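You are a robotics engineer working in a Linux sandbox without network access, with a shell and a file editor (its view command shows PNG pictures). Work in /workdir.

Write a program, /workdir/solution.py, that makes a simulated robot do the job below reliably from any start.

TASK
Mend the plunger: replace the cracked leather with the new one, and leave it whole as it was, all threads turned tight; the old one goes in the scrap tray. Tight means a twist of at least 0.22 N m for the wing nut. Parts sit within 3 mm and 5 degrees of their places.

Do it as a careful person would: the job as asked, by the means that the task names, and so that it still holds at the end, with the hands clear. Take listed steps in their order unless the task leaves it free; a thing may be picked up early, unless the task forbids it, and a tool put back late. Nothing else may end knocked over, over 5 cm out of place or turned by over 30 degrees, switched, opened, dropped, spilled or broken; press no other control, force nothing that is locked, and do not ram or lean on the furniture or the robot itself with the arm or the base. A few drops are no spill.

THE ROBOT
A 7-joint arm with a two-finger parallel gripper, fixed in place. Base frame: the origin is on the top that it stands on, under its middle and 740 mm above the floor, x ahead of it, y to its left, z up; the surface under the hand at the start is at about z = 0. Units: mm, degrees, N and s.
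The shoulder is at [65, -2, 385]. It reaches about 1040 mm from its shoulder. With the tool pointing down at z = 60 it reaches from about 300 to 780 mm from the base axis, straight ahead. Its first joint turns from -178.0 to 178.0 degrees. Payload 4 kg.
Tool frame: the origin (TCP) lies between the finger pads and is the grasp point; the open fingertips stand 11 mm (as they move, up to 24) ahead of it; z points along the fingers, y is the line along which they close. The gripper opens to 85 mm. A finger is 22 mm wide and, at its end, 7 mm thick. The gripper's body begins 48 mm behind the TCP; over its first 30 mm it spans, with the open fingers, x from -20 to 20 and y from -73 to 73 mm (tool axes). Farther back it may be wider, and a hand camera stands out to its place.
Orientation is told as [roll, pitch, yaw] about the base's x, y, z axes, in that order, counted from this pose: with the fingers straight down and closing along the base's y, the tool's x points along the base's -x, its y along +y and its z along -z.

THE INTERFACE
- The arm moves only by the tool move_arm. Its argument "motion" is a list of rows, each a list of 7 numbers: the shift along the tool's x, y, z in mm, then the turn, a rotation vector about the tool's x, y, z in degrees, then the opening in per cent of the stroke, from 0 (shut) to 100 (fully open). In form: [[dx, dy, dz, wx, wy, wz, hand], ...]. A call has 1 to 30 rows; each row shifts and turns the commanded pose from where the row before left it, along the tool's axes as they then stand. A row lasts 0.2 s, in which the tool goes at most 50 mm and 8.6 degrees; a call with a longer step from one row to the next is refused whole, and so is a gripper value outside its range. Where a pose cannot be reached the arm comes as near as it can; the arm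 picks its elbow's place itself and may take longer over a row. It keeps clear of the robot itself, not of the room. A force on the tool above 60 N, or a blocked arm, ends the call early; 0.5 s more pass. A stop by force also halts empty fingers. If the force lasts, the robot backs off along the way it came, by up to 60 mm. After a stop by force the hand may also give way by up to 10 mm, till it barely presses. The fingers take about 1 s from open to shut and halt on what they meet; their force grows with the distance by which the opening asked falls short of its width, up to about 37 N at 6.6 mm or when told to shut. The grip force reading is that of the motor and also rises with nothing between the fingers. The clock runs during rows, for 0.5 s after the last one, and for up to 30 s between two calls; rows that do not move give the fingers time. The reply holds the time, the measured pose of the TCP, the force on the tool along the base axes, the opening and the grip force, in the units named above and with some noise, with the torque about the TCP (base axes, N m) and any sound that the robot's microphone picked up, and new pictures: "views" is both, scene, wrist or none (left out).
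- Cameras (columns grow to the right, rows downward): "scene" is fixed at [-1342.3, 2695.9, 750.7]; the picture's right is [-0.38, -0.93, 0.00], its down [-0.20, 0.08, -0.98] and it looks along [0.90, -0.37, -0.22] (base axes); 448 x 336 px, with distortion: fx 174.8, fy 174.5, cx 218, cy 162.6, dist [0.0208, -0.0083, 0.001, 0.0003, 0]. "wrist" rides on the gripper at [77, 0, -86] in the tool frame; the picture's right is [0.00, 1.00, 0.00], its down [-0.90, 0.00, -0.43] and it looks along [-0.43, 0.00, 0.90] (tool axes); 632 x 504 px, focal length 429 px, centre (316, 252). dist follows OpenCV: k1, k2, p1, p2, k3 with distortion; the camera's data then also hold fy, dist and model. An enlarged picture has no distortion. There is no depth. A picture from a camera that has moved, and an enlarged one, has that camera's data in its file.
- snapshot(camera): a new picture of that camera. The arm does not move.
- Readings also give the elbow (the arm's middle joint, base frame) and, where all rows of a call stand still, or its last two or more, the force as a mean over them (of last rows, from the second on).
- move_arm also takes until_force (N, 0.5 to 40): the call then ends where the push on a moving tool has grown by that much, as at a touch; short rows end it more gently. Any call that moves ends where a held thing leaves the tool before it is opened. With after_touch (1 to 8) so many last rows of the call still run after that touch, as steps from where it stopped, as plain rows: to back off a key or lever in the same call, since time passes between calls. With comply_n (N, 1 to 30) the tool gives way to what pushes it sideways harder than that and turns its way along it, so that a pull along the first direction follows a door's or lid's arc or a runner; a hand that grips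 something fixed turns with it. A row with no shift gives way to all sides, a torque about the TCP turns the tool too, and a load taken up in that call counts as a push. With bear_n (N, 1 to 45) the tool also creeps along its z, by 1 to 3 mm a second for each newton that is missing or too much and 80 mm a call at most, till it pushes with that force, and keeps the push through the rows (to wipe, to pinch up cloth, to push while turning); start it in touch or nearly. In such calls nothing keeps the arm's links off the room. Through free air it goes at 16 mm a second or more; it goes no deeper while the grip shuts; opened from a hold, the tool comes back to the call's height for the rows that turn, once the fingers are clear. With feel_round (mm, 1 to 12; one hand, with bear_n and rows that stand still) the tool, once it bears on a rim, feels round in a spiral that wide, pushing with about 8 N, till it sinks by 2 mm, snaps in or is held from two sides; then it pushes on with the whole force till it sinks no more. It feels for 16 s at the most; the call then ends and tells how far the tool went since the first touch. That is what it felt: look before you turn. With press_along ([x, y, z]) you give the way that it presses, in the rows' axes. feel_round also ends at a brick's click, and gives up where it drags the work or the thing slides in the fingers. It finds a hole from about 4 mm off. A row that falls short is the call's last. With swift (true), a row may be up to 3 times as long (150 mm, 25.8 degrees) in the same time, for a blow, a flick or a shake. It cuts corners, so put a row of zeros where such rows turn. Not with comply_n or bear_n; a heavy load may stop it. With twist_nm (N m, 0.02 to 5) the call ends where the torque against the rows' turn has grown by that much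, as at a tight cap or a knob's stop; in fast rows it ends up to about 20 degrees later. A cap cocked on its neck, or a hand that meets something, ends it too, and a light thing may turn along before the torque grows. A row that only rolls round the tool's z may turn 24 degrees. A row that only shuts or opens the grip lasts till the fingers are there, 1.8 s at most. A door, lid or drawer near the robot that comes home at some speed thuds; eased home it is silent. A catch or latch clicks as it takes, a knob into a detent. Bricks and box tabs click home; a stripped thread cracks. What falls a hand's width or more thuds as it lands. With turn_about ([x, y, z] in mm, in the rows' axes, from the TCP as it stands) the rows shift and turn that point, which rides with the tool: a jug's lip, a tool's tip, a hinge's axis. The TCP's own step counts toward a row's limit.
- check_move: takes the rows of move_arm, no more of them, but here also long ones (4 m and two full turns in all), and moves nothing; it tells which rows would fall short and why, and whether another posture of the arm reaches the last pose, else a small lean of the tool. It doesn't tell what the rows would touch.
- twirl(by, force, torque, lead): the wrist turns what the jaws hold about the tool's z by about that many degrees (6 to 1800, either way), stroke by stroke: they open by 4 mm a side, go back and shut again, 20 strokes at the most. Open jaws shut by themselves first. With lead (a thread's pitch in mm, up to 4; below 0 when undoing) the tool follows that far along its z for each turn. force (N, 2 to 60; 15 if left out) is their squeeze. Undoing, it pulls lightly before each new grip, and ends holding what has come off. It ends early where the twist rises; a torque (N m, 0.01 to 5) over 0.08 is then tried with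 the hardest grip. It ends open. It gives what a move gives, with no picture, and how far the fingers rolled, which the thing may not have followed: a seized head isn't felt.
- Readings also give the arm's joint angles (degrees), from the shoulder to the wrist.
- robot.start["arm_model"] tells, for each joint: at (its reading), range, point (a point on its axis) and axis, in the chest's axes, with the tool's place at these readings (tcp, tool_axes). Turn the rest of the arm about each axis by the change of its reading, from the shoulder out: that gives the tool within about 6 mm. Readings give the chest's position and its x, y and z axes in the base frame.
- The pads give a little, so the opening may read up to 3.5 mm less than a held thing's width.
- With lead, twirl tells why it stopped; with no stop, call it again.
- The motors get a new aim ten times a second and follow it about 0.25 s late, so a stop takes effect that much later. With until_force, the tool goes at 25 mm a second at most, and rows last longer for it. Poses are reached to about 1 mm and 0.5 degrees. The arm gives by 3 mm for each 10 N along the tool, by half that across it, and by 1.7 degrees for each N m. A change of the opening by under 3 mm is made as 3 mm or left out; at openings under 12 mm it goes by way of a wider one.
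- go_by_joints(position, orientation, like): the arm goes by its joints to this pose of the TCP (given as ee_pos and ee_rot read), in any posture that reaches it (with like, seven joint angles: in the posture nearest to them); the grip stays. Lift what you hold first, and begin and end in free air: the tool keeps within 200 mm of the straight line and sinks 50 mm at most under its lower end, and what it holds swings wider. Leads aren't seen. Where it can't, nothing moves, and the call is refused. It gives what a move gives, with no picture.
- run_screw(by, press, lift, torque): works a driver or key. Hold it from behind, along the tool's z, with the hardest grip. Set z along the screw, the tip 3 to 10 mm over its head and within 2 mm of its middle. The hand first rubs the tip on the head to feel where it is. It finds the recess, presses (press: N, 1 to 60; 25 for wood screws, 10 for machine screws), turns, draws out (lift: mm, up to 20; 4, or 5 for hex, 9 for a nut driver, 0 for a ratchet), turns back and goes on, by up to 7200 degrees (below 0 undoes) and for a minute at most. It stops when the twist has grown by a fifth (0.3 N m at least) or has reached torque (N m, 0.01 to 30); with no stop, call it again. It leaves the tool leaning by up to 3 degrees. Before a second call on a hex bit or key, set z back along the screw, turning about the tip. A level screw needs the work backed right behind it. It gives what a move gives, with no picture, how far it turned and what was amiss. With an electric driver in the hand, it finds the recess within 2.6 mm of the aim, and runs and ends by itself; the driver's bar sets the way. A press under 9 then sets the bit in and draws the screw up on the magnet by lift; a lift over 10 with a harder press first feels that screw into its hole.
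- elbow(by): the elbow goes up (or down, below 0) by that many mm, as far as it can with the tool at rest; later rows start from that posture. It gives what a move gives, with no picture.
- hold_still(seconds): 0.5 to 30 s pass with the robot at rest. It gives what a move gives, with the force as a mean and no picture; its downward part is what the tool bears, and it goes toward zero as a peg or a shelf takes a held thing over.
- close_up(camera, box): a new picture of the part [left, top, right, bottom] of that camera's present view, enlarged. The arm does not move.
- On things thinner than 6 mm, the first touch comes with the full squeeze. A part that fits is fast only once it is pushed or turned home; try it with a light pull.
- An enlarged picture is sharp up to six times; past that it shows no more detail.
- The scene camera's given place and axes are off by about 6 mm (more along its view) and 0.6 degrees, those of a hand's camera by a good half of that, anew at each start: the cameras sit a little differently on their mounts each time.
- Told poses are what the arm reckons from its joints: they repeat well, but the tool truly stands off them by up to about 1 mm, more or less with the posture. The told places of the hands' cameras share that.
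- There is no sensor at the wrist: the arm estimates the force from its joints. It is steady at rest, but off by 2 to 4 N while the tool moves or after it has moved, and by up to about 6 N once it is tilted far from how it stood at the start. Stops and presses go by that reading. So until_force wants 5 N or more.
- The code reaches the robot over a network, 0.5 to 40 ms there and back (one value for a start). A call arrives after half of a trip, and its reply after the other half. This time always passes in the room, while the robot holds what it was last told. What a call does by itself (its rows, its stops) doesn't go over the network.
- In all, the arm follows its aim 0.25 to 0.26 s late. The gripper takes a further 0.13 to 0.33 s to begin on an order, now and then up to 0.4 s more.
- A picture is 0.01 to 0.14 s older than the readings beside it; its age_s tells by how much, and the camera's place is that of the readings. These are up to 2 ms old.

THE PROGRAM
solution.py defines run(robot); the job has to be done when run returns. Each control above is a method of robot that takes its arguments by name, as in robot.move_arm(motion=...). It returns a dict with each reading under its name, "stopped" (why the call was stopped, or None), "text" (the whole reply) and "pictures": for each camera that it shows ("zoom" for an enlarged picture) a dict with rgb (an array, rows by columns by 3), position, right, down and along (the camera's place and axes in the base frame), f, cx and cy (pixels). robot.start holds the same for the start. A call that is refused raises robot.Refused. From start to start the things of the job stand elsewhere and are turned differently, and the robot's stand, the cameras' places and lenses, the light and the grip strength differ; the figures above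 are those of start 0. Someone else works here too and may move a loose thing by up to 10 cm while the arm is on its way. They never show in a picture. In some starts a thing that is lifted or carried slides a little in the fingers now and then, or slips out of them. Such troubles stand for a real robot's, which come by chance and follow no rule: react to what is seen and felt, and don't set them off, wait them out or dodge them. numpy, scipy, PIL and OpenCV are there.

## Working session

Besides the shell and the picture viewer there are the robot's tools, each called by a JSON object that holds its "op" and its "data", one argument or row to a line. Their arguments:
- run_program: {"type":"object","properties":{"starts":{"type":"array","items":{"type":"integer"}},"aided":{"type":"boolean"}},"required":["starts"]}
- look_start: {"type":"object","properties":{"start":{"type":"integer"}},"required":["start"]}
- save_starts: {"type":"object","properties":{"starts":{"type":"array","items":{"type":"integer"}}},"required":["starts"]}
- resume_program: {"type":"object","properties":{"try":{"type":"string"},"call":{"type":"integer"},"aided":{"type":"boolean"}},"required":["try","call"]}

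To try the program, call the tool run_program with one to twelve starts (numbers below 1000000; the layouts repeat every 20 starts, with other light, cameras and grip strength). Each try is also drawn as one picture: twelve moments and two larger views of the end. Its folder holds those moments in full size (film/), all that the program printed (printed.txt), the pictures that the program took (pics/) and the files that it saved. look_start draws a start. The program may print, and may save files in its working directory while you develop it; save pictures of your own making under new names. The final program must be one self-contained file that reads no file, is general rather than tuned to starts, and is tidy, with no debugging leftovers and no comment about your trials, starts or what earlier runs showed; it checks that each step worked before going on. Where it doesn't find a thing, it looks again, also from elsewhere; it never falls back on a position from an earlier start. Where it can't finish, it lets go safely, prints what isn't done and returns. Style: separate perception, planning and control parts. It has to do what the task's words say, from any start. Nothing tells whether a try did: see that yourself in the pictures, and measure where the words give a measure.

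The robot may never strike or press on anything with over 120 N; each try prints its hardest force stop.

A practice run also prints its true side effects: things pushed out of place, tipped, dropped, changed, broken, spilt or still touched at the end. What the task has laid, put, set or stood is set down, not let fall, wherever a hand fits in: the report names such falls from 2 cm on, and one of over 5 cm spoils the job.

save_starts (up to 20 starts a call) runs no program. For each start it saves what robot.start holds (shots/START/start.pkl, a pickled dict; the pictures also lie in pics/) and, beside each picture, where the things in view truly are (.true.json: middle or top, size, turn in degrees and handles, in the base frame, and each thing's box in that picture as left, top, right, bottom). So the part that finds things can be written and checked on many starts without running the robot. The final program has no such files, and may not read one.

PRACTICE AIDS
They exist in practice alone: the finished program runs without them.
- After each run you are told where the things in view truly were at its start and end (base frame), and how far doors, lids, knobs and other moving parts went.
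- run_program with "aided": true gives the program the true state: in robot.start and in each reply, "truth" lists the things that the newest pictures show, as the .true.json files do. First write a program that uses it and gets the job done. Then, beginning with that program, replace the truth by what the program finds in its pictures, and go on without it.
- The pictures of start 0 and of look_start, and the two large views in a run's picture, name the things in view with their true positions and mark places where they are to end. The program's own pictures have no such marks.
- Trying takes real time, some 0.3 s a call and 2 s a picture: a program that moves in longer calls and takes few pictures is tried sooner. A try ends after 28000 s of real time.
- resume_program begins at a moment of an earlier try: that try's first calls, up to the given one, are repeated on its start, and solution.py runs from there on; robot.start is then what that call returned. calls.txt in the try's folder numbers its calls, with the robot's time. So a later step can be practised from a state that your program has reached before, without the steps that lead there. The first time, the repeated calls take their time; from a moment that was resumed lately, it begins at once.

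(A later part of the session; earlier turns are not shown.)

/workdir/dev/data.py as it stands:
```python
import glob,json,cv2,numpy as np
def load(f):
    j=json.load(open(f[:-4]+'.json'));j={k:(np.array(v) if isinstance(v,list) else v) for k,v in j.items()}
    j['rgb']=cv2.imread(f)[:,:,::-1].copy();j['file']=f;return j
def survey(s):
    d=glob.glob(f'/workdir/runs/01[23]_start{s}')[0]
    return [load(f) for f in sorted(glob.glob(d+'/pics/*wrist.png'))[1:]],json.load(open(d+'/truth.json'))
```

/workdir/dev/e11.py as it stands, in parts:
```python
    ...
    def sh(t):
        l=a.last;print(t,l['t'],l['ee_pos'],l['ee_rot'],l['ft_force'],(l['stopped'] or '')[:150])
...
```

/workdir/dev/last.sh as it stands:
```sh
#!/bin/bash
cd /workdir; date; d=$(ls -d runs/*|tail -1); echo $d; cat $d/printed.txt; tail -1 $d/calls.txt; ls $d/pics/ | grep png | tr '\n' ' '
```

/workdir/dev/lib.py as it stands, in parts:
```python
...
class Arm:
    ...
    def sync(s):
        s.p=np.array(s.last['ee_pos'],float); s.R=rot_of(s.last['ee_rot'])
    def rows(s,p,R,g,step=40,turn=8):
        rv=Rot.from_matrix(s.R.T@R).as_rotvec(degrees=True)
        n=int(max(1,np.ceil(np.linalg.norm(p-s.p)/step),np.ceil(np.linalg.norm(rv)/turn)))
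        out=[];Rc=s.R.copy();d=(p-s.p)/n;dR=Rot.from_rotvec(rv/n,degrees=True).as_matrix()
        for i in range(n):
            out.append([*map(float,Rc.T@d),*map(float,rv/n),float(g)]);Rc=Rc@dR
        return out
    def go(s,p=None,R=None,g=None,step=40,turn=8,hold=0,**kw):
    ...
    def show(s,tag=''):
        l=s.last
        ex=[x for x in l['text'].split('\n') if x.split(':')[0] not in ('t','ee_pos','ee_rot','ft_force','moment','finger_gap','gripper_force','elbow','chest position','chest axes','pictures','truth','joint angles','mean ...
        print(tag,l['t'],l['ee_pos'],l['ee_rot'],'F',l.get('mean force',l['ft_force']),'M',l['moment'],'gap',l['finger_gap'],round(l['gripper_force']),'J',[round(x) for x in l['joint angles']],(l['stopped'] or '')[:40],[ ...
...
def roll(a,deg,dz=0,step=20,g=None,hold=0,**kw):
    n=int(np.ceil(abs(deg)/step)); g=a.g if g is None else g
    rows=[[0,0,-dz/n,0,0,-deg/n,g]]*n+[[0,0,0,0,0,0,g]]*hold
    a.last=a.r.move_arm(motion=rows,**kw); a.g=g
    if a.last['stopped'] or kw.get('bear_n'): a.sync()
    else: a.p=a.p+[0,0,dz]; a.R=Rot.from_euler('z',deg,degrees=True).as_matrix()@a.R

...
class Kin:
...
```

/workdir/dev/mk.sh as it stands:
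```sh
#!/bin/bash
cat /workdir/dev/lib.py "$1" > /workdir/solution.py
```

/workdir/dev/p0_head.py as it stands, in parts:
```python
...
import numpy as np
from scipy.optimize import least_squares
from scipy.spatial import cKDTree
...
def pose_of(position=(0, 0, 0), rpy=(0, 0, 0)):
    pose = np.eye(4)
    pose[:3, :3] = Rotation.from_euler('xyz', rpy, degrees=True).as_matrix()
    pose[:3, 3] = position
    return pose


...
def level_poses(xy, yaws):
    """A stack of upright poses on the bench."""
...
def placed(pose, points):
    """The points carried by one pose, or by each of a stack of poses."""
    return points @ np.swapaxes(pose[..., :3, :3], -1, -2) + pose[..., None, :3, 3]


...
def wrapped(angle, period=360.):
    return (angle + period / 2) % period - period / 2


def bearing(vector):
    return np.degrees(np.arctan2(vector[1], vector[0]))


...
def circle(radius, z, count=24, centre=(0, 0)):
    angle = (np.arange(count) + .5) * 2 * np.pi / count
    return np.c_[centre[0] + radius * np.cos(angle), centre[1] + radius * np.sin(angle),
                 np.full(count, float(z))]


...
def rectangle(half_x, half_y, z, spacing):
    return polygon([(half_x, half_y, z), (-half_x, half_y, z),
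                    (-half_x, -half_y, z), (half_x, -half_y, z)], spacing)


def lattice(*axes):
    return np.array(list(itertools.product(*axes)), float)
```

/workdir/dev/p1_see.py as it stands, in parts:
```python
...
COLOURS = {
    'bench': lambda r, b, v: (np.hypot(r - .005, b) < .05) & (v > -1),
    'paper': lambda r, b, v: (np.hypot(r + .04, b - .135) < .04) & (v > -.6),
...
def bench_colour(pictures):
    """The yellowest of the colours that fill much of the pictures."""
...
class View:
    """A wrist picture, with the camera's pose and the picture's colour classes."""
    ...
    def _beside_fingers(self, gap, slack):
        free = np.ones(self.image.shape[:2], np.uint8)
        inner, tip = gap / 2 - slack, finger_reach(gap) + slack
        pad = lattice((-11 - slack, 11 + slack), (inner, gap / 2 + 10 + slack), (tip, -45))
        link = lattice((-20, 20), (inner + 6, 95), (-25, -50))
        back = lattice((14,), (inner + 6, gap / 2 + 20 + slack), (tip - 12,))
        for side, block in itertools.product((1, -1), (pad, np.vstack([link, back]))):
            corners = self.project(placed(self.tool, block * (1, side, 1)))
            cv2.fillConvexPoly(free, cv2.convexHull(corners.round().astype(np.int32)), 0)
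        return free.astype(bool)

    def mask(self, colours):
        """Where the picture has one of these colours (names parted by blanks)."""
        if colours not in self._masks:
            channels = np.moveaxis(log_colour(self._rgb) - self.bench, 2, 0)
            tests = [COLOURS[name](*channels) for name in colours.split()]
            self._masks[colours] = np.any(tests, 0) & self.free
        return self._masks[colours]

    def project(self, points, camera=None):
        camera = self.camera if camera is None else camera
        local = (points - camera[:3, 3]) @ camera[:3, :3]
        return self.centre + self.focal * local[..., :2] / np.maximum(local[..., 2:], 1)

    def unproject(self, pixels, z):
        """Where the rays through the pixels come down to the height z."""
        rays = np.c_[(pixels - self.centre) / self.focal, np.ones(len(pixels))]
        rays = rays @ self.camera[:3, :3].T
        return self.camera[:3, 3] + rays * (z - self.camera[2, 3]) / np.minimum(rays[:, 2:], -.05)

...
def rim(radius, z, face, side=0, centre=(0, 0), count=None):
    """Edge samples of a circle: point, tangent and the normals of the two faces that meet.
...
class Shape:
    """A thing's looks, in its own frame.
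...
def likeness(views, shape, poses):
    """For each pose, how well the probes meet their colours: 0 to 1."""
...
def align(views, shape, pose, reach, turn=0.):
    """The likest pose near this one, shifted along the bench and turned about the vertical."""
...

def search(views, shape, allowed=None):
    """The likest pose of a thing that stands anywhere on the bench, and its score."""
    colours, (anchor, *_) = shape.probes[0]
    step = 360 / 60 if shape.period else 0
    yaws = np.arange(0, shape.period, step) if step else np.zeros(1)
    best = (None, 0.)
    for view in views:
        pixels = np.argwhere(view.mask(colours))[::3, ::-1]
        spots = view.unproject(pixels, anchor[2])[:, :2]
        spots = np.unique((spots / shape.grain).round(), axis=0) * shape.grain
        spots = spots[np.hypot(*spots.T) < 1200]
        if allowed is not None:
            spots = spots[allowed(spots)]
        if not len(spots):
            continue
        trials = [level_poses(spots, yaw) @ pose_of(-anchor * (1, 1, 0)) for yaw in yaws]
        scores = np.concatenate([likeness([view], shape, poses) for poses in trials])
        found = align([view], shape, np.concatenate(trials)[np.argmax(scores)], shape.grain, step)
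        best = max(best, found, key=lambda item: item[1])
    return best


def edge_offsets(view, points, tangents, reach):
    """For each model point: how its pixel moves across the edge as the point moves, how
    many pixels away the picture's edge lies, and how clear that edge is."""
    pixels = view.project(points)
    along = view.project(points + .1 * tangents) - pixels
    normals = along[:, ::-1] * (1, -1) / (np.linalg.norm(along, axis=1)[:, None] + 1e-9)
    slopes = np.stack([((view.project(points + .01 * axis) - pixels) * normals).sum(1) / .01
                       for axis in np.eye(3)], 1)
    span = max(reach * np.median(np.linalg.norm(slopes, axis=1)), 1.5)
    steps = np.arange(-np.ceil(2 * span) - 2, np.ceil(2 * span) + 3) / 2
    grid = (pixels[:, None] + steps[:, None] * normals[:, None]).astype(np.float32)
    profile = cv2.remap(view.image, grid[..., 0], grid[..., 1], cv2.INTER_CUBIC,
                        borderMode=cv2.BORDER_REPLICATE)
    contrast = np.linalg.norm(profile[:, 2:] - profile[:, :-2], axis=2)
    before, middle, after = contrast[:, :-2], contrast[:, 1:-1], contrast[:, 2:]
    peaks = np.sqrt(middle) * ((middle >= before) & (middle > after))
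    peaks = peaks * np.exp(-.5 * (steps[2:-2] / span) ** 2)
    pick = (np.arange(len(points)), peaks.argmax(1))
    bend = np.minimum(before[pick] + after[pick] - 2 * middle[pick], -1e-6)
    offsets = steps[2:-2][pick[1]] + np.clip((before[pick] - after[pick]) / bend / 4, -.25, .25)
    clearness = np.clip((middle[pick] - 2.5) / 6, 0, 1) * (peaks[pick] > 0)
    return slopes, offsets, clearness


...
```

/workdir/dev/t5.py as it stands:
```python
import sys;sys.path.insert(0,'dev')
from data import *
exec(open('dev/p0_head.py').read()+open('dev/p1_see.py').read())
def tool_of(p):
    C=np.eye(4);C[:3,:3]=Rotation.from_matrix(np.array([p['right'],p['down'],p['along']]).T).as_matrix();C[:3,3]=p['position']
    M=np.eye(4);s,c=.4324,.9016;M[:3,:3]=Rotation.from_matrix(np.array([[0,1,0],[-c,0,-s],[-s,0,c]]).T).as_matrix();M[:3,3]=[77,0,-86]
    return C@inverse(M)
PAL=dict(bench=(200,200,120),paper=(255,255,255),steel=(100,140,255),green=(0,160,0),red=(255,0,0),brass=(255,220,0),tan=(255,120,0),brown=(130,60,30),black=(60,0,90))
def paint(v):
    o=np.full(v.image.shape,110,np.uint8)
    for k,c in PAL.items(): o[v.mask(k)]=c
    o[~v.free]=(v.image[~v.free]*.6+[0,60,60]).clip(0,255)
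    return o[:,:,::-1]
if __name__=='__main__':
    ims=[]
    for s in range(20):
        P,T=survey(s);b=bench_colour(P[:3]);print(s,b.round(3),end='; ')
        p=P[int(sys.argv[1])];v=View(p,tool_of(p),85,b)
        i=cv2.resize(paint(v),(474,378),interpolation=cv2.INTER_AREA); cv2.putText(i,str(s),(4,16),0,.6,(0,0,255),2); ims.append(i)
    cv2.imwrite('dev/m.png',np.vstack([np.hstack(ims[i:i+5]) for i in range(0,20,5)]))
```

View /workdir/dev/m.png

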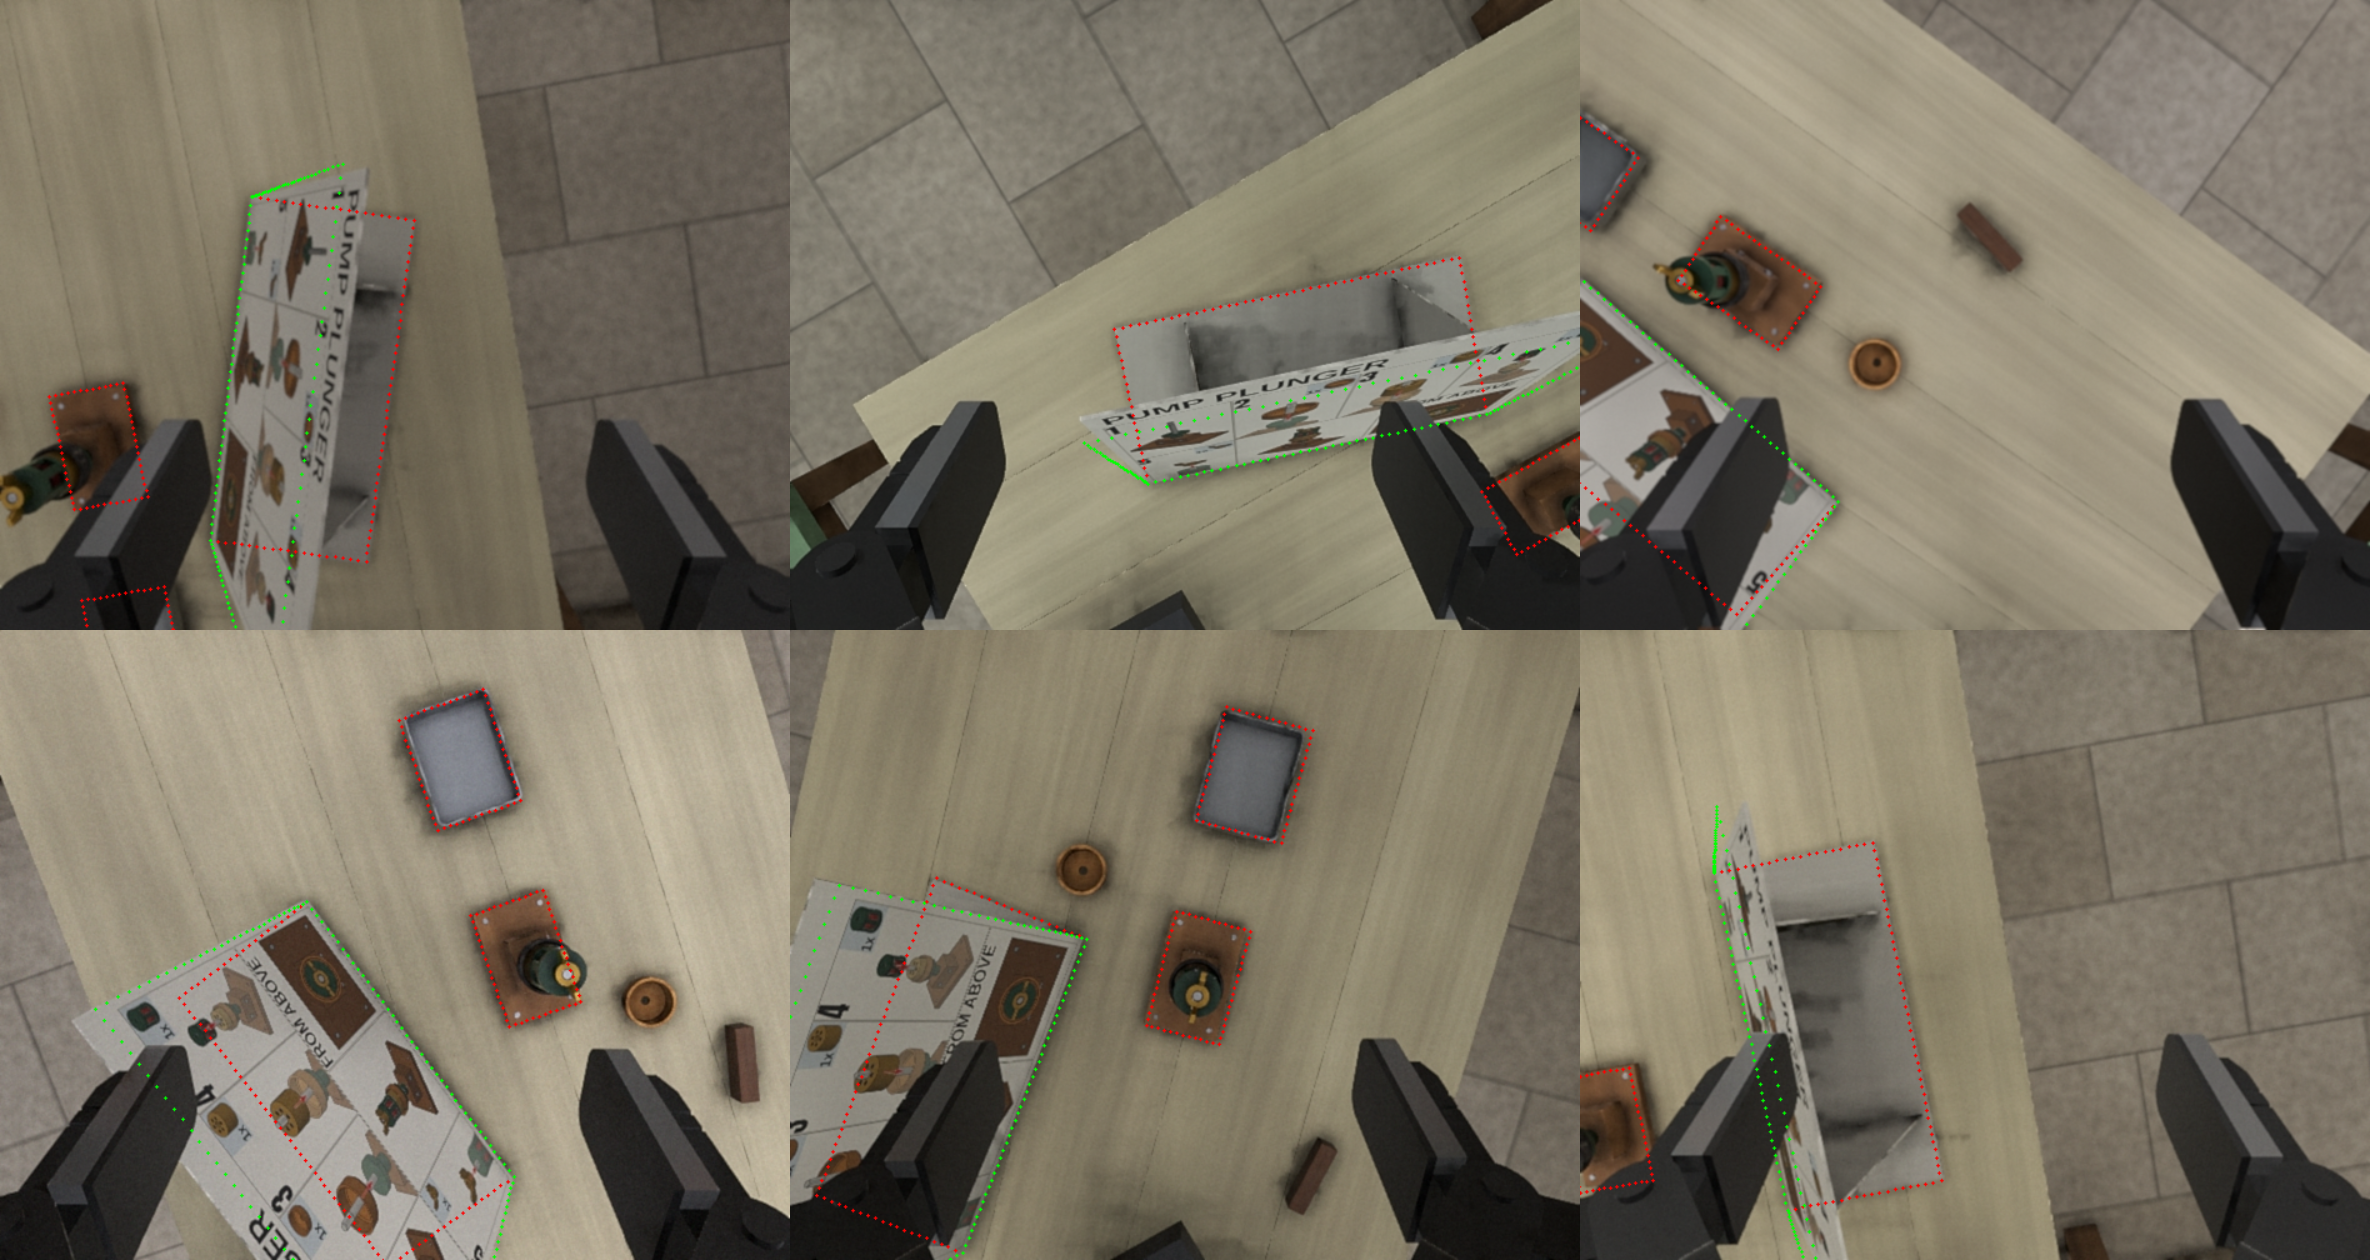

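```bash
cd /workdir; python3 - <<'E'
s=open('dev/p1_see.py').read()
a=s.index('def search(');b=s.index('def edge_offsets')
s=s[:a]+'''def search(views, shape, allowed=None):
    """The likest pose of a thing that stands anywhere on the bench, and its score."""
    colours, (anchor, *_) = shape.probes[0]
    spots = np.vstack([view.unproject(np.argwhere(view.mask(colours))[::3, ::-1], anchor[2])
                       for view in views])[:, :2]
    spots = np.unique((spots / shape.grain).round(), axis=0) * shape.grain
    spots = spots[np.hypot(*spots.T) < 1200]
    if allowed is not None and len(spots):
        spots = spots[allowed(spots)]
    if not len(spots):
        return None, 0.
    step = 10 if shape.period else 0
    yaws = np.arange(0, shape.period, step) if step else (0,)
    trials = [level_poses(spots, yaw) @ pose_of(-anchor * (1, 1, 0)) for yaw in yaws]
    scores = np.concatenate([likeness(views, shape, poses) for poses in trials])
    trials = np.concatenate(trials)[np.argsort(-scores)[:4]]
    return best_of(align(views, shape, pose, shape.grain, step) for pose in trials)


def best_of(findings):
    return max(findings, key=lambda finding: finding[1], default=(None, 0.))


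'''+s[b:]
s=s.replace("""'bench': lambda r, b, v: (np.hypot(r - .005, b) < .05) & (v > -1),""","""'bench': lambda r, b, v: (np.hypot(r - .005, b + .015) < .05) & (v > -1),""")
s=s.replace("""        pad = lattice((-11 - slack, 11 + slack), (inner, gap / 2 + 10 + slack), (tip, -45))
        link = lattice((-20, 20), (inner + 6, 95), (-25, -50))
        back = lattice((14,), (inner + 6, gap / 2 + 20 + slack), (tip - 12,))
        for side, block in itertools.product((1, -1), (pad, np.vstack([link, back]))):
""","""        pad = lattice((-11 - slack, 11 + slack), (inner, gap / 2 + 8 + slack), (tip, tip - 40))
        back = lattice((-13, 13), (inner + 3, gap / 2 + 22 + slack), (tip - 24, -50))
        link = lattice((-20, 20), (inner + 8, 95), (tip - 46, -55))
        for side, block in itertools.product((1, -1), (pad, back, link)):
""")
open('dev/p1_see.py','w').write(s)
E
cat > dev/p2_things.py <<'E'
# ---------------------------------------------------------------- what things look like

STUD_TIP = 157.
LEAFLET_HALF, LEAFLET_DEPTH, LEAFLET_TOP = 210., 193., np.array([0., 151., 265.])
TRAY_HALF, TRAY_HEIGHT, TRAY_FLOOR = (65., 50.), 25., 4.
PLATE_HALF, PLATE_TOP = (70., 45.), 10.
SCREWS = lattice((-58.1, 58.1), (-33.1, 33.1), (10.7,))
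WINGS = np.array([(13, 0, 9), (16, 0, 12), (18, 0, 19), (21, 0, 15), (21, 0, 21)], float)
WINGS = np.vstack([WINGS, WINGS * (-1, 1, 1)])


def leaflet_face(across, up):
    """Points of the leaflet's face, by mm from its middle line and share of its height."""
    return np.array([(x, 0, 0) + share * LEAFLET_TOP for x, share in lattice(across, up)])


LEAFLET = Shape(
    [('paper', np.vstack([leaflet_face((0, -200, -100, 100, 200), (.02, .98)),
                          leaflet_face((-205, 205), (.2, .4, .6, .8))])),
     ('paper', lattice((-200, 200), (70, 130, 183))),
     ('bench', lattice((-200, -100, 0, 100, 200), (-12,), (0,))),
     ('bench brown', np.vstack([leaflet_face((-224, 224), (0, .3, .6)),
                                lattice((-200, 0, 200), (208,), (0,))]))],
    period=360, grain=24)
TRAY = Shape(
    [('steel', np.vstack([(0, 0, TRAY_FLOOR), rectangle(50, 35, TRAY_FLOOR, 25)])),
     ('bench', rectangle(76, 61, 12, 25))],
    period=180, grain=12)
PLUNGER = Shape(
    [('green', circle(17, 143, 10)[[2, 1, 3, 6, 7, 8]]), ('brass', circle(8, STUD_TIP, 8)),
     ('brown', rectangle(65, 40, PLATE_TOP, 25)), ('bench', rectangle(80, 55, 5, 30))],
    period=360)
SCREW = Shape([('bright', circle(2, 0, 8)), ('brown', circle(6.5, 0, 12))],
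              [rim(3.6, 0, 1)], grain=2)
HEAD = Shape(
    [('brass', circle(8, STUD_TIP, 16)), ('bright', circle(2, STUD_TIP, 8))],
    [rim(10.5, STUD_TIP, 1), rim(5.35, STUD_TIP, 1), rim(22.5, 143, 1)], grain=2)
STUD = Shape([('bright', circle(3, STUD_TIP, 12))], [rim(4.3, STUD_TIP, 1)], grain=2)


E
sed -i "s/('paper', lattice((-200, 200), (70, 130, 183))),/('paper', lattice((-200, 200), (70, 130, 183), (0,))),/" dev/p2_things.py
sed -i "s#open('dev/p1_see.py').read())#open('dev/p1_see.py').read()+open('dev/p2_things.py').read())#" dev/t5.py
cat > dev/t10.py <<'E'
import sys,time;sys.path.insert(0,'dev')
from t7 import *
LE=Shape([('tan',np.vstack([circle(14,4,6),circle(27,19,12)])),('bench',circle(39,5,14))])
for s in range(20):
    P,T=survey(s);b=bench_colour(P[:3]);vs=[View(p,tool_of(p),85,b) for p in P[:3]];o=[]
    t0=time.time();g,sc=search(vs,LEAFLET);L=T['leaflet']
    o.append(('leaf',(placed(g,np.array([[0,96.5,0]]))[0,:2]-L['centre'][:2]).round(),round(wrapped(bearing(g[:,0])-L['yaw'])),round(sc,2),round(time.time()-t0,1)))
    for sh,n in((PLUNGER,'wing nut'),(TRAY,'scrap tray'),(LE,'new leather')):
        r=[search([v],sh) for v in vs];g,sc=best_of(r);L=T[n]
        wrong=max([q for h,q in r if h is not None and np.linalg.norm(h[:2,3]-L['centre'][:2])>30]+[0])
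        o.append((n[:3],(g[:2,3]-L['centre'][:2]).round(),round(wrapped(bearing(g[:,0])-L['yaw'],180)) if sh.period else '',round(sc,2),'x',round(wrong,2)))
    print(s,*[' '.join(map(str,x)) for x in o],round(time.time()-t0,1),sep=' | ')
E
python3 dev/t10.py
```

```text
0 | leaf [-2.  2.] 2 0.88 0.3 | win [4. 5.] -1 0.95 x 0.07 | scr [ 3. -3.] 0 1.0 x 0 | new [5. 2.]  0.94 x 0 | 0.7
1 | leaf [-0.  3.] 1 0.85 0.2 | win [ 3. -1.] 2 0.95 x 0.44 | scr [ 3. -0.] 0 1.0 x 0 | new [ 1. -3.]  0.88 x 0 | 0.5
2 | leaf [-5. -5.] -1 0.84 0.2 | win [-3. -3.] 0 1.0 x 0 | scr [-1. -6.] 0 1.0 x 0.7 | new [-6. -2.]  0.97 x 0.24 | 0.5
3 | leaf [-199.  -38.] 18 0.76 0.3 | win [ 4. -2.] 2 0.95 x 0 | scr [ 2. -2.] 0 1.0 x 0.13 | new [ 4. -5.]  0.97 x 0.26 | 0.5
4 | leaf [-0. -1.] 0 0.79 0.3 | win [-0. -3.] 0 1.0 x 0 | scr [ 2. -7.] 0 1.0 x 0.25 | new [10. -3.]  0.96 x 0 | 0.7
5 | leaf [-4. -2.] 1 0.84 0.3 | win [-3.  1.] 1 0.97 x 0.09 | scr [-5. -3.] 0 1.0 x 0.24 | new [-4. -3.]  0.94 x 0.2 | 0.6
6 | leaf [282. -44.] -8 0.78 0.3 | win [3. 0.] -1 0.97 x 0.34 | scr [ 2. -3.] 0 1.0 x 0 | new [-1. -7.]  0.92 x 0 | 0.6
7 | leaf [138.  70.] -130 0.76 0.3 | win [-2.  2.] -1 0.91 x 0 | scr [-3. -1.] 0 1.0 x 0.38 | new [-1. -7.]  0.96 x 0 | 0.6
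8 | leaf [-2. -4.] 0 0.87 0.3 | win [1. 1.] -1 0.95 x 0.12 | scr [ 8. -2.] 0 1.0 x 0 | new [-4. -2.]  0.82 x 0 | 0.6
9 | leaf [ 251. -120.] -176 0.79 0.3 | win [-2. -2.] 0 1.0 x 0.1 | scr [-1. -7.] 0 1.0 x 0.15 | new [-1. -3.]  0.97 x 0.18 | 0.6
10 | leaf [6. 2.] 0 0.91 0.3 | win [ 2. -2.] 0 0.95 x 0.09 | scr [ 5. -1.] 0 1.0 x 0.28 | new [-3. -0.]  0.82 x 0.23 | 0.6
11 | leaf [-237. -104.] 180 0.82 0.3 | win [ 5. -4.] 0 0.95 x 0 | scr [ 3. -3.] 3 1.0 x 0.72 | new [ 3. -3.]  1.0 x 0.39 | 0.6
12 | leaf [ 16. -12.] 3 0.81 0.2 | win [-2.  4.] 0 1.0 x 0 | scr [-3.  4.] 0 1.0 x 0 | new [ 4. -5.]  0.96 x 0.19 | 0.5
13 | leaf [ 7. -2.] -1 0.89 0.3 | win [6. 2.] 0 1.0 x 0 | scr [ 3. -0.] -1 1.0 x 0.23 | new [5. 1.]  0.91 x 0 | 0.7
14 | leaf [ 4. -2.] -1 0.86 0.3 | win [ 2. -1.] -3 0.97 x 0 | scr [2. 1.] 0 1.0 x 0.32 | new [ 1. -1.]  0.88 x 0.06 | 0.6
15 | leaf [-2. -4.] 0 0.81 0.3 | win [-3.  1.] 0 0.95 x 0 | scr [-2. -6.] 0 1.0 x 0 | new [ 1. -5.]  0.88 x 0.42 | 0.6
16 | leaf [-110.   19.] 2 0.77 0.3 | win [-4. -2.] 0 1.0 x 0.12 | scr [-5. -9.] -1 1.0 x 0.19 | new [-3. -6.]  0.91 x 0.13 | 0.6
17 | leaf [-6.  5.] 1 0.84 0.3 | win [-7.  4.] 2 0.95 x 0 | scr [-8. -3.] 0 1.0 x 0.45 | new [-4.  2.]  0.85 x 0.48 | 0.6
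18 | leaf [-1. -6.] 2 0.85 0.3 | win [ 2. -1.] -1 0.94 x 0 | scr [ 2. -2.] 0 1.0 x 0.6 | new [11. -1.]  0.93 x 0.44 | 0.6
19 | leaf [2. 4.] 2 0.87 0.3 | win [ 1. -4.] -1 0.95 x 0.11 | scr [ 8. -2.] -1 1.0 x 0.41 | new [2. 0.]  0.88 x 0.28 | 0.6
```

```bash
cd /workdir; python3 - <<'E'
s=open('dev/p2_things.py').read()
a=s.index('def leaflet_face');b=s.index('TRAY = Shape')
s=s[:a].rstrip()+'\n\n'+s[b:]
s=s.replace("LEAFLET_HALF, LEAFLET_DEPTH, LEAFLET_TOP = 210., 193., np.array([0., 151., 265.])\n","""LEAFLET_FOOT = lattice((-210, 210), (-96.5, 96.5), (0,))
LEAFLET_FACE = np.array([(-210, -96.5, 0), (210, -96.5, 0), (210, 54.5, 265), (-210, 54.5, 265)])
""")
s+='''def find_leaflet(views):
    """Pose of the standing leaflet whose outline covers the most paper and the least bench."""
    gains = [(view.mask('paper') * 1. - 2 * view.mask('bench'))[::4, ::4] for view in views]
    paper = np.vstack([view.unproject(np.argwhere(view.mask('paper'))[::20, ::-1], 120)
                       for view in views])
    if len(paper) < 200:
        return None

    def loss(place):
        pose, total = level_poses(place[None, :2], place[2] / 3)[0], 0.
        for view, gain in zip(views, gains):
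            outline = np.zeros(gain.shape, np.uint8)
            for piece in (LEAFLET_FOOT, LEAFLET_FACE):
                corners = (4 * view.project(placed(pose, piece))).clip(-3e4, 3e4).astype(np.int32)
                cv2.fillConvexPoly(outline, cv2.convexHull(corners), 1, shift=4)
            total -= gain[outline > 0].sum()
        return total

    fits = []
    for yaw in range(0, 360, 30):
        start = np.r_[np.median(paper[:, :2], 0), 3 * yaw]
        options = dict(initial_simplex=start + 50 * np.eye(4, 3), xatol=2, fatol=20)
        fits.append(minimize(loss, start, method='Nelder-Mead', options=options))
    x, y, yaw = min(fits, key=lambda fit: fit.fun).x
    return pose_of((x, y, 0), (0, 0, yaw / 3))


'''
open('dev/p2_things.py','w').write(s)
s=open('dev/p0_head.py').read().replace('import least_squares','import least_squares, minimize');open('dev/p0_head.py','w').write(s)
E
cat > dev/t11.py <<'E'
import sys,time;sys.path.insert(0,'dev')
from t7 import *
for s in range(20):
    P,T=survey(s);b=bench_colour(P[:3]);vs=[View(p,tool_of(p),85,b) for p in P[:3]];o=[]
    t0=time.time();g=find_leaflet(vs);L=T['leaflet']
    print(s,(g[:2,3]-L['centre'][:2]).round(),round(wrapped(bearing(g[:,0])-L['yaw'])),round(time.time()-t0,1),end=' | ')
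E
python3 dev/t11.py
```

```text
0 [ 2. -0.] 1 0.2 | 1 [-5.  1.] 0 0.2 | 2 [-5. -7.] 1 0.2 | 3 [ 2. -4.] 0 0.2 | 4 [ 1. -2.] 0 0.2 | 5 [-2. -0.] -1 0.2 | 6 [ 1. -3.] 0 0.2 | 7 [-1.  1.] 1 0.2 | 8 [-2. -3.] 0 0.2 | 9 [ 1. -1.] 0 0.2 | 10 [-1.  2.] 0 0.2 | 11 [ 3. -1.] 0 0.2 | 12 [-9.  4.] -3 0.2 | 13 [ 4. -3.] 0 0.2 | 14 [ 0. -5.] 0 0.2 | 15 [-4. -2.] 0 0.2 | 16 [-6. -4.] 0 0.2 | 17 [-0.  5.] 2 0.2 | 18 [ 5. -1.] 0 0.2 | 19 [-1.  3.] -2 0.2 | 
```

```bash
cd /workdir; cat > dev/e12.py <<'E'
def run(robot):
    a=Arm(robot);K=Kin(robot.start)
    a.go([a.p[0],a.p[1],480])
    az=32
    r=robot.check_move(motion=a.rows(np.array([450,280,400.]),T(az-180+120,0),100,step=200,turn=40));print({k:v for k,v in r.items() if k!='pictures'})
    r=robot.check_move(motion=a.rows(np.array([950,280,400.]),T(az-180+120,0),100,step=200,turn=40));print({k:v for k,v in r.items() if k!='pictures'})
    a.go([450,280,400],T(az-180+120,0));a.show()
    a.go([450,280,250],T(az-180+90,0));a.show()
    for i in range(3):
        roll(a,-180,step=23);a.show();print(a.last['elbow'])
        roll(a,180,step=23);a.show();print(a.last['elbow'])
    a.last=robot.elbow(by=300);a.show('elbow');print(a.last['elbow'])
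    roll(a,-90,step=23);a.show();print(a.last['elbow'])
    a.last=robot.elbow(by=300);a.show('elbow');print(a.last['elbow'])
    a.sync();a.go([450,280,220],T(az-180+20,38));a.show('lean')
    a.go([240,280,120],T(az-180+90,38));a.show('tray')
    a.last=robot.elbow(by=300);a.show('elbow');print(a.last['elbow'])
    a.sync();a.go([520,434,120],T(az-180,38));a.show('leather')
    a.go([450,280,250],T(az-180,0));a.show('back')
    a.last=robot.elbow(by=300);a.show('elbow');print(a.last['elbow'])
    for i in range(4): print(robot.hold_still(seconds=.5)['moment'],robot.snapshot(camera='wrist').get('moment'))
    print(robot.snapshot(camera='wrist').keys())
E
dev/mk.sh dev/e12.py
```

```text
(no output)
```

{"op": "run_program", "data": {
  "starts": [9],
  "aided": true
}}

```text
start 9: the program ran to its end; ended at 52 s after 29 calls; force stops 0; side effects: none; picture: runs/015_start9/film.png
truly, at the start (base frame, mm): new leather middle [513.0, 434.0, 10.0], turned -55.0 degrees; brass ring middle [450.0, 280.0, 93.0], turned 180.0 degrees; valve cage middle [450.0, 280.0, 125.0], turned 180.0 degrees; wing nut middle [450.0, 280.0, 155.0], turned 180.0 degrees; cracked leather middle [450.0, 280.0, 85.0], turned 180.0 degrees; leaflet middle [480.0, 19.0, 133.0], turned 162.0 degrees
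truly, at the end (base frame, mm): brass ring middle [450.0, 280.0, 93.0], turned 180.0 degrees; valve cage middle [450.0, 280.0, 125.0], turned 180.0 degrees; wing nut middle [450.0, 280.0, 155.0], turned 180.0 degrees; cracked leather middle [450.0, 280.0, 85.0], turned 180.0 degrees; scrap tin top [210.0, 280.0, 4.0], turned 180.0 degrees; leaflet middle [480.0, 19.0, 133.0], turned 162.0 degrees; scrap tray middle [210.0, 280.0, 13.0], turned 180.0 degrees
2, -57.9] F [-0.4, 1.9, 1.8] M [-0.27, 0.13, -0.11] gap 85.2 0 J [3, 45, -57, 92, 41, 66, 52]  
[354.9, 7.9, 685.0]
 12.8 [450.4, 281.4, 249.6] [0.0, 0.0, 122.0] F [-1.1, 0.7, 0.1] M [-0.19, -0.07, -0.07] gap 85.2 0 J [77, 53, 78, 95, -54, 78, -48]  
[148.0, 330.1, 630.9]
 15.6 [450.9, 280.0, 249.8] [0.1, 0.0, -57.8] F [-0.1, -0.5, 1.1] M [0.12, 0.13, -0.35] gap 85.2 0 J [3, 45, -57, 92, 41, 66, 52]  
[354.9, 7.1, 685.1]
 19.0 [450.1, 279.9, 249.7] [-0.2, -0.1, 122.2] F [0.5, 0.6, 0.8] M [-0.17, 0.29, -0.04] gap 85.2 0 J [77, 53, 78, 95, -54, 77, -48]  
[147.9, 328.8, 632.0]
 22.4 [450.1, 280.8, 249.8] [0.2, -0.1, -58.1] F [1.2, -1.4, 0.0] M [0.15, 0.3, -0.15] gap 85.2 0 J [3, 45, -57, 92, 41, 66, 52]  
[355.0, 8.9, 684.9]
elbow 24.8 [450.0, 280.8, 249.8] [0.1, -0.1, -58.1] F [-0.1, 0.5, -0.6] M [-0.09, 0.16, -0.04] gap 85.2 0 J [31, 32, -8, 93, 5, 55, 82]  ['out of reach, approached as far as the arm can: row 1']
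[257.0, 110.2, 739.9]
 27.2 [450.5, 280.0, 249.9] [0.0, -0.1, -148.0] F [0.0, 0.9, 0.4] M [-0.21, 0.12, -0.18] gap 85.2 0 J [72, 44, 62, 94, -42, 68, 33]  
[162.0, 280.0, 683.1]
elbow 29.4 [450.7, 279.9, 249.5] [0.0, 0.0, -148.0] F [-0.6, 0.0, 0.1] M [-0.16, -0.12, 0.02] gap 85.2 0 J [48, 33, 19, 94, -12, 56, 7]  ['out of reach, approached as far as the arm can: row 1']
[218.9, 166.1, 737.9]
lean 32.1 [449.2, 281.1, 220.3] [-0.2, 37.9, -128.2] F [-0.7, -0.1, 1.2] M [-0.28, -0.16, -0.07] gap 85.2 0 J [-5, 35, -42, 131, -22, -15, 50]  
tray 35.2 [239.3, 280.4, 120.4] [0.1, 38.2, -57.9] F [0.3, -0.5, -0.3] M [-0.12, 0.15, -0.08] gap 85.2 0 J [-11, 60, -48, 133, 21, 7, 80]  
elbow 39.4 [239.6, 280.4, 120.7] [0.1, 38.1, -57.9] F [0.0, 2.0, -0.4] M [-0.42, 0.06, 0.08] gap 85.2 0 J [9, 48, -19, 133, -74, 25, 174]  ['out of reach, approached as far as the arm can: row 1']
[369.1, 42.1, 668.1]
leather 43.2 [520.3, 434.3, 119.4] [-0.1, 37.7, -148.1] F [-0.8, -1.0, 0.9] M [0.0, -0.07, -0.12] gap 85.2 0 J [8, 85, -78, 105, -53, -74, 90]  
back 45.0 [450.2, 279.9, 250.3] [-0.3, 0.2, -147.7] F [0.5, -0.3, -0.5] M [0.02, 0.39, -0.07] gap 85.2 0 J [-3, 72, -97, 92, -108, -95, 121]  
elbow 48.4 [449.9, 280.3, 249.5] [0.0, 0.0, -148.1] F [0.0, 0.8, -0.1] M [-0.18, 0.14, -0.18] gap 85.2 0 J [26, 33, -15, 93, -170, -55, 168]  ['out of reach, approached as far as the arm can: row 1']
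[268.8, 95.0, 737.9]
[-0.17, 0.14, -0.17] None
[-0.15, 0.13, -0.18] None
[-0.17, 0.13, -0.17] None
[-0.17, 0.15, -0.18] None
dict_keys(['stopped', 'text', 'taken', 'truth', 'pictures'])
```

```bash
cd /workdir; dev/last.sh
```

```text
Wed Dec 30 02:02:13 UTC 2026
runs/015_start9
{'stopped': None, 'text': 'every row is in reach', 'every row is in reach': '', 'truth': [{'name': 'new leather', 'centre': [513.0, 434.0, 10.0], 'size': [58.0, 58.0, 19.0], 'yaw': -55.0, 'tilt': 0, 'foot_top_z': [0.0, 19.0]}, {'name': 'brass ring', 'centre': [450.0, 280.0, 93.0], 'size': [45.0, 45.0, 28.0], 'yaw': 180.0, 'tilt': 0, 'foot_top_z': [79.0, 107.0]}, {'name': 'valve cage', 'centre': [450.0, 280.0, 125.0], 'size': [45.0, 45.0, 36.0], 'yaw': 180.0, 'tilt': 0, 'foot_top_z': [107.0, 143.0]}, {'name': 'wing nut', 'centre': [450.0, 280.0, 155.0], 'size': [48.0, 21.0, 24.0], 'yaw': 180.0, 'tilt': 0, 'foot_top_z': [143.0, 167.0]}, {'name': 'cracked leather', 'centre': [450.0, 280.0, 85.0], 'size': [58.0, 58.0, 19.0], 'yaw': 180.0, 'tilt': 0, 'foot_top_z': [75.0, 94.0]}]}
{'stopped': None, 'text': 'would fall short: row 2, 3 (row 2: joint 4, 6 at its end (1 is at the shoulder); short by 133.0 mm and 7.0 degrees; no clear posture reaches the last pose from here)', 'would fall short': 'row 2, 3 (row 2: joint 4, 6 at its end (1 is at the shoulder); short by 133.0 mm and 7.0 degrees; no clear posture reaches the last pose from here)', 'truth': [{'name': 'new leather', 'centre': [513.0, 434.0, 10.0], 'size': [58.0, 58.0, 19.0], 'yaw': -55.0, 'tilt': 0, 'foot_top_z': [0.0, 19.0]}, {'name': 'brass ring', 'centre': [450.0, 280.0, 93.0], 'size': [45.0, 45.0, 28.0], 'yaw': 180.0, 'tilt': 0, 'foot_top_z': [79.0, 107.0]}, {'name': 'valve cage', 'centre': [450.0, 280.0, 125.0], 'size': [45.0, 45.0, 36.0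], 'yaw': 180.0, 'tilt': 0, 'foot_top_z': [107.0, 143.0]}, {'name': 'wing nut', 'centre': [450.0, 280.0, 155.0], 'size': [48.0, 21.0, 24.0], 'yaw': 180.0, 'tilt': 0, 'foot_top_z': [143.0, 167.0]}, {'name': 'cracked leather', 'centre': [450.0, 280.0, 85.0], 'size': [58.0, 58.0, 19.0], 'yaw': 180.0, 'tilt': 0, 'foot_top_z': [75.0, 94.0]}]}
 2.5 [450.2, 280.6, 399.3] [-0.1, 0.1, -28.1] F [-0.2, -0.8, 0.1] M [0.22, 0.05, 0.05] gap 85.2 0 J [26, 25, -15, 76, 6, 80, 111]  
 4.1 [449.8, 279.9, 249.3] [0.1, -0.1, -58.1] F [-0.1, -0.2, 1.0] M [-0.15, 0.03, 0.09] gap 85.2 0 J [32, 32, -6, 93, 4, 54, 83]  
 7.1 [450.0, 280.6, 250.3] [-0.2, 0.1, 121.7] F [-0.9, 0.7, -1.0] M [-0.11, -0.14, 0.11] gap 85.2 0 J [77, 53, 78, 95, -54, 78, -48]  
[147.0, 330.1, 631.0]
 9.9 [450.5, 280.1, 249.6] [0.2, -0.2, -57.9] F [-0.4, 1.9, 1.8] M [-0.27, 0.13, -0.11] gap 85.2 0 J [3, 45, -57, 92, 41, 66, 52]  
[354.9, 7.9, 685.0]
 12.8 [450.4, 281.4, 249.6] [0.0, 0.0, 122.0] F [-1.1, 0.7, 0.1] M [-0.19, -0.07, -0.07] gap 85.2 0 J [77, 53, 78, 95, -54, 78, -48]  
[148.0, 330.1, 630.9]
 15.6 [450.9, 280.0, 249.8] [0.1, 0.0, -57.8] F [-0.1, -0.5, 1.1] M [0.12, 0.13, -0.35] gap 85.2 0 J [3, 45, -57, 92, 41, 66, 52]  
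[354.9, 7.1, 685.1]
 19.0 [450.1, 279.9, 249.7] [-0.2, -0.1, 122.2] F [0.5, 0.6, 0.8] M [-0.17, 0.29, -0.04] gap 85.2 0 J [77, 53, 78, 95, -54, 77, -48]  
[147.9, 328.8, 632.0]
 22.4 [450.1, 280.8, 249.8] [0.2, -0.1, -58.1] F [1.2, -1.4, 0.0] M [0.15, 0.3, -0.15] gap 85.2 0 J [3, 45, -57, 92, 41, 66, 52]  
[355.0, 8.9, 684.9]
elbow 24.8 [450.0, 280.8, 249.8] [0.1, -0.1, -58.1] F [-0.1, 0.5, -0.6] M [-0.09, 0.16, -0.04] gap 85.2 0 J [31, 32, -8, 93, 5, 55, 82]  ['out of reach, approached as far as the arm can: row 1']
[257.0, 110.2, 739.9]
 27.2 [450.5, 280.0, 249.9] [0.0, -0.1, -148.0] F [0.0, 0.9, 0.4] M [-0.21, 0.12, -0.18] gap 85.2 0 J [72, 44, 62, 94, -42, 68, 33]  
[162.0, 280.0, 683.1]
elbow 29.4 [450.7, 279.9, 249.5] [0.0, 0.0, -148.0] F [-0.6, 0.0, 0.1] M [-0.16, -0.12, 0.02] gap 85.2 0 J [48, 33, 19, 94, -12, 56, 7]  ['out of reach, approached as far as the arm can: row 1']
[218.9, 166.1, 737.9]
lean 32.1 [449.2, 281.1, 220.3] [-0.2, 37.9, -128.2] F [-0.7, -0.1, 1.2] M [-0.28, -0.16, -0.07] gap 85.2 0 J [-5, 35, -42, 131, -22, -15, 50]  
tray 35.2 [239.3, 280.4, 120.4] [0.1, 38.2, -57.9] F [0.3, -0.5, -0.3] M [-0.12, 0.15, -0.08] gap 85.2 0 J [-11, 60, -48, 133, 21, 7, 80]  
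elbow 39.4 [239.6, 280.4, 120.7] [0.1, 38.1, -57.9] F [0.0, 2.0, -0.4] M [-0.42, 0.06, 0.08] gap 85.2 0 J [9, 48, -19, 133, -74, 25, 174]  ['out of reach, approached as far as the arm can: row 1']
[369.1, 42.1, 668.1]
leather 43.2 [520.3, 434.3, 119.4] [-0.1, 37.7, -148.1] F [-0.8, -1.0, 0.9] M [0.0, -0.07, -0.12] gap 85.2 0 J [8, 85, -78, 105, -53, -74, 90]  
back 45.0 [450.2, 279.9, 250.3] [-0.3, 0.2, -147.7] F [0.5, -0.3, -0.5] M [0.02, 0.39, -0.07] gap 85.2 0 J [-3, 72, -97, 92, -108, -95, 121]  
elbow 48.4 [449.9, 280.3, 249.5] [0.0, 0.0, -148.1] F [0.0, 0.8, -0.1] M [-0.18, 0.14, -0.18] gap 85.2 0 J [26, 33, -15, 93, -170, -55, 168]  ['out of reach, approached as far as the arm can: row 1']
[268.8, 95.0, 737.9]
[-0.17, 0.14, -0.17] None
[-0.15, 0.13, -0.18] None
[-0.17, 0.13, -0.17] None
[-0.17, 0.15, -0.18] None
dict_keys(['stopped', 'text', 'taken', 'truth', 'pictures'])
29 52.5 s snapshot
000_scene.png 000_wrist.png 029_wrist.png 032_wrist.png 034_wrist.png 036_wrist.png 037_wrist.png 
```

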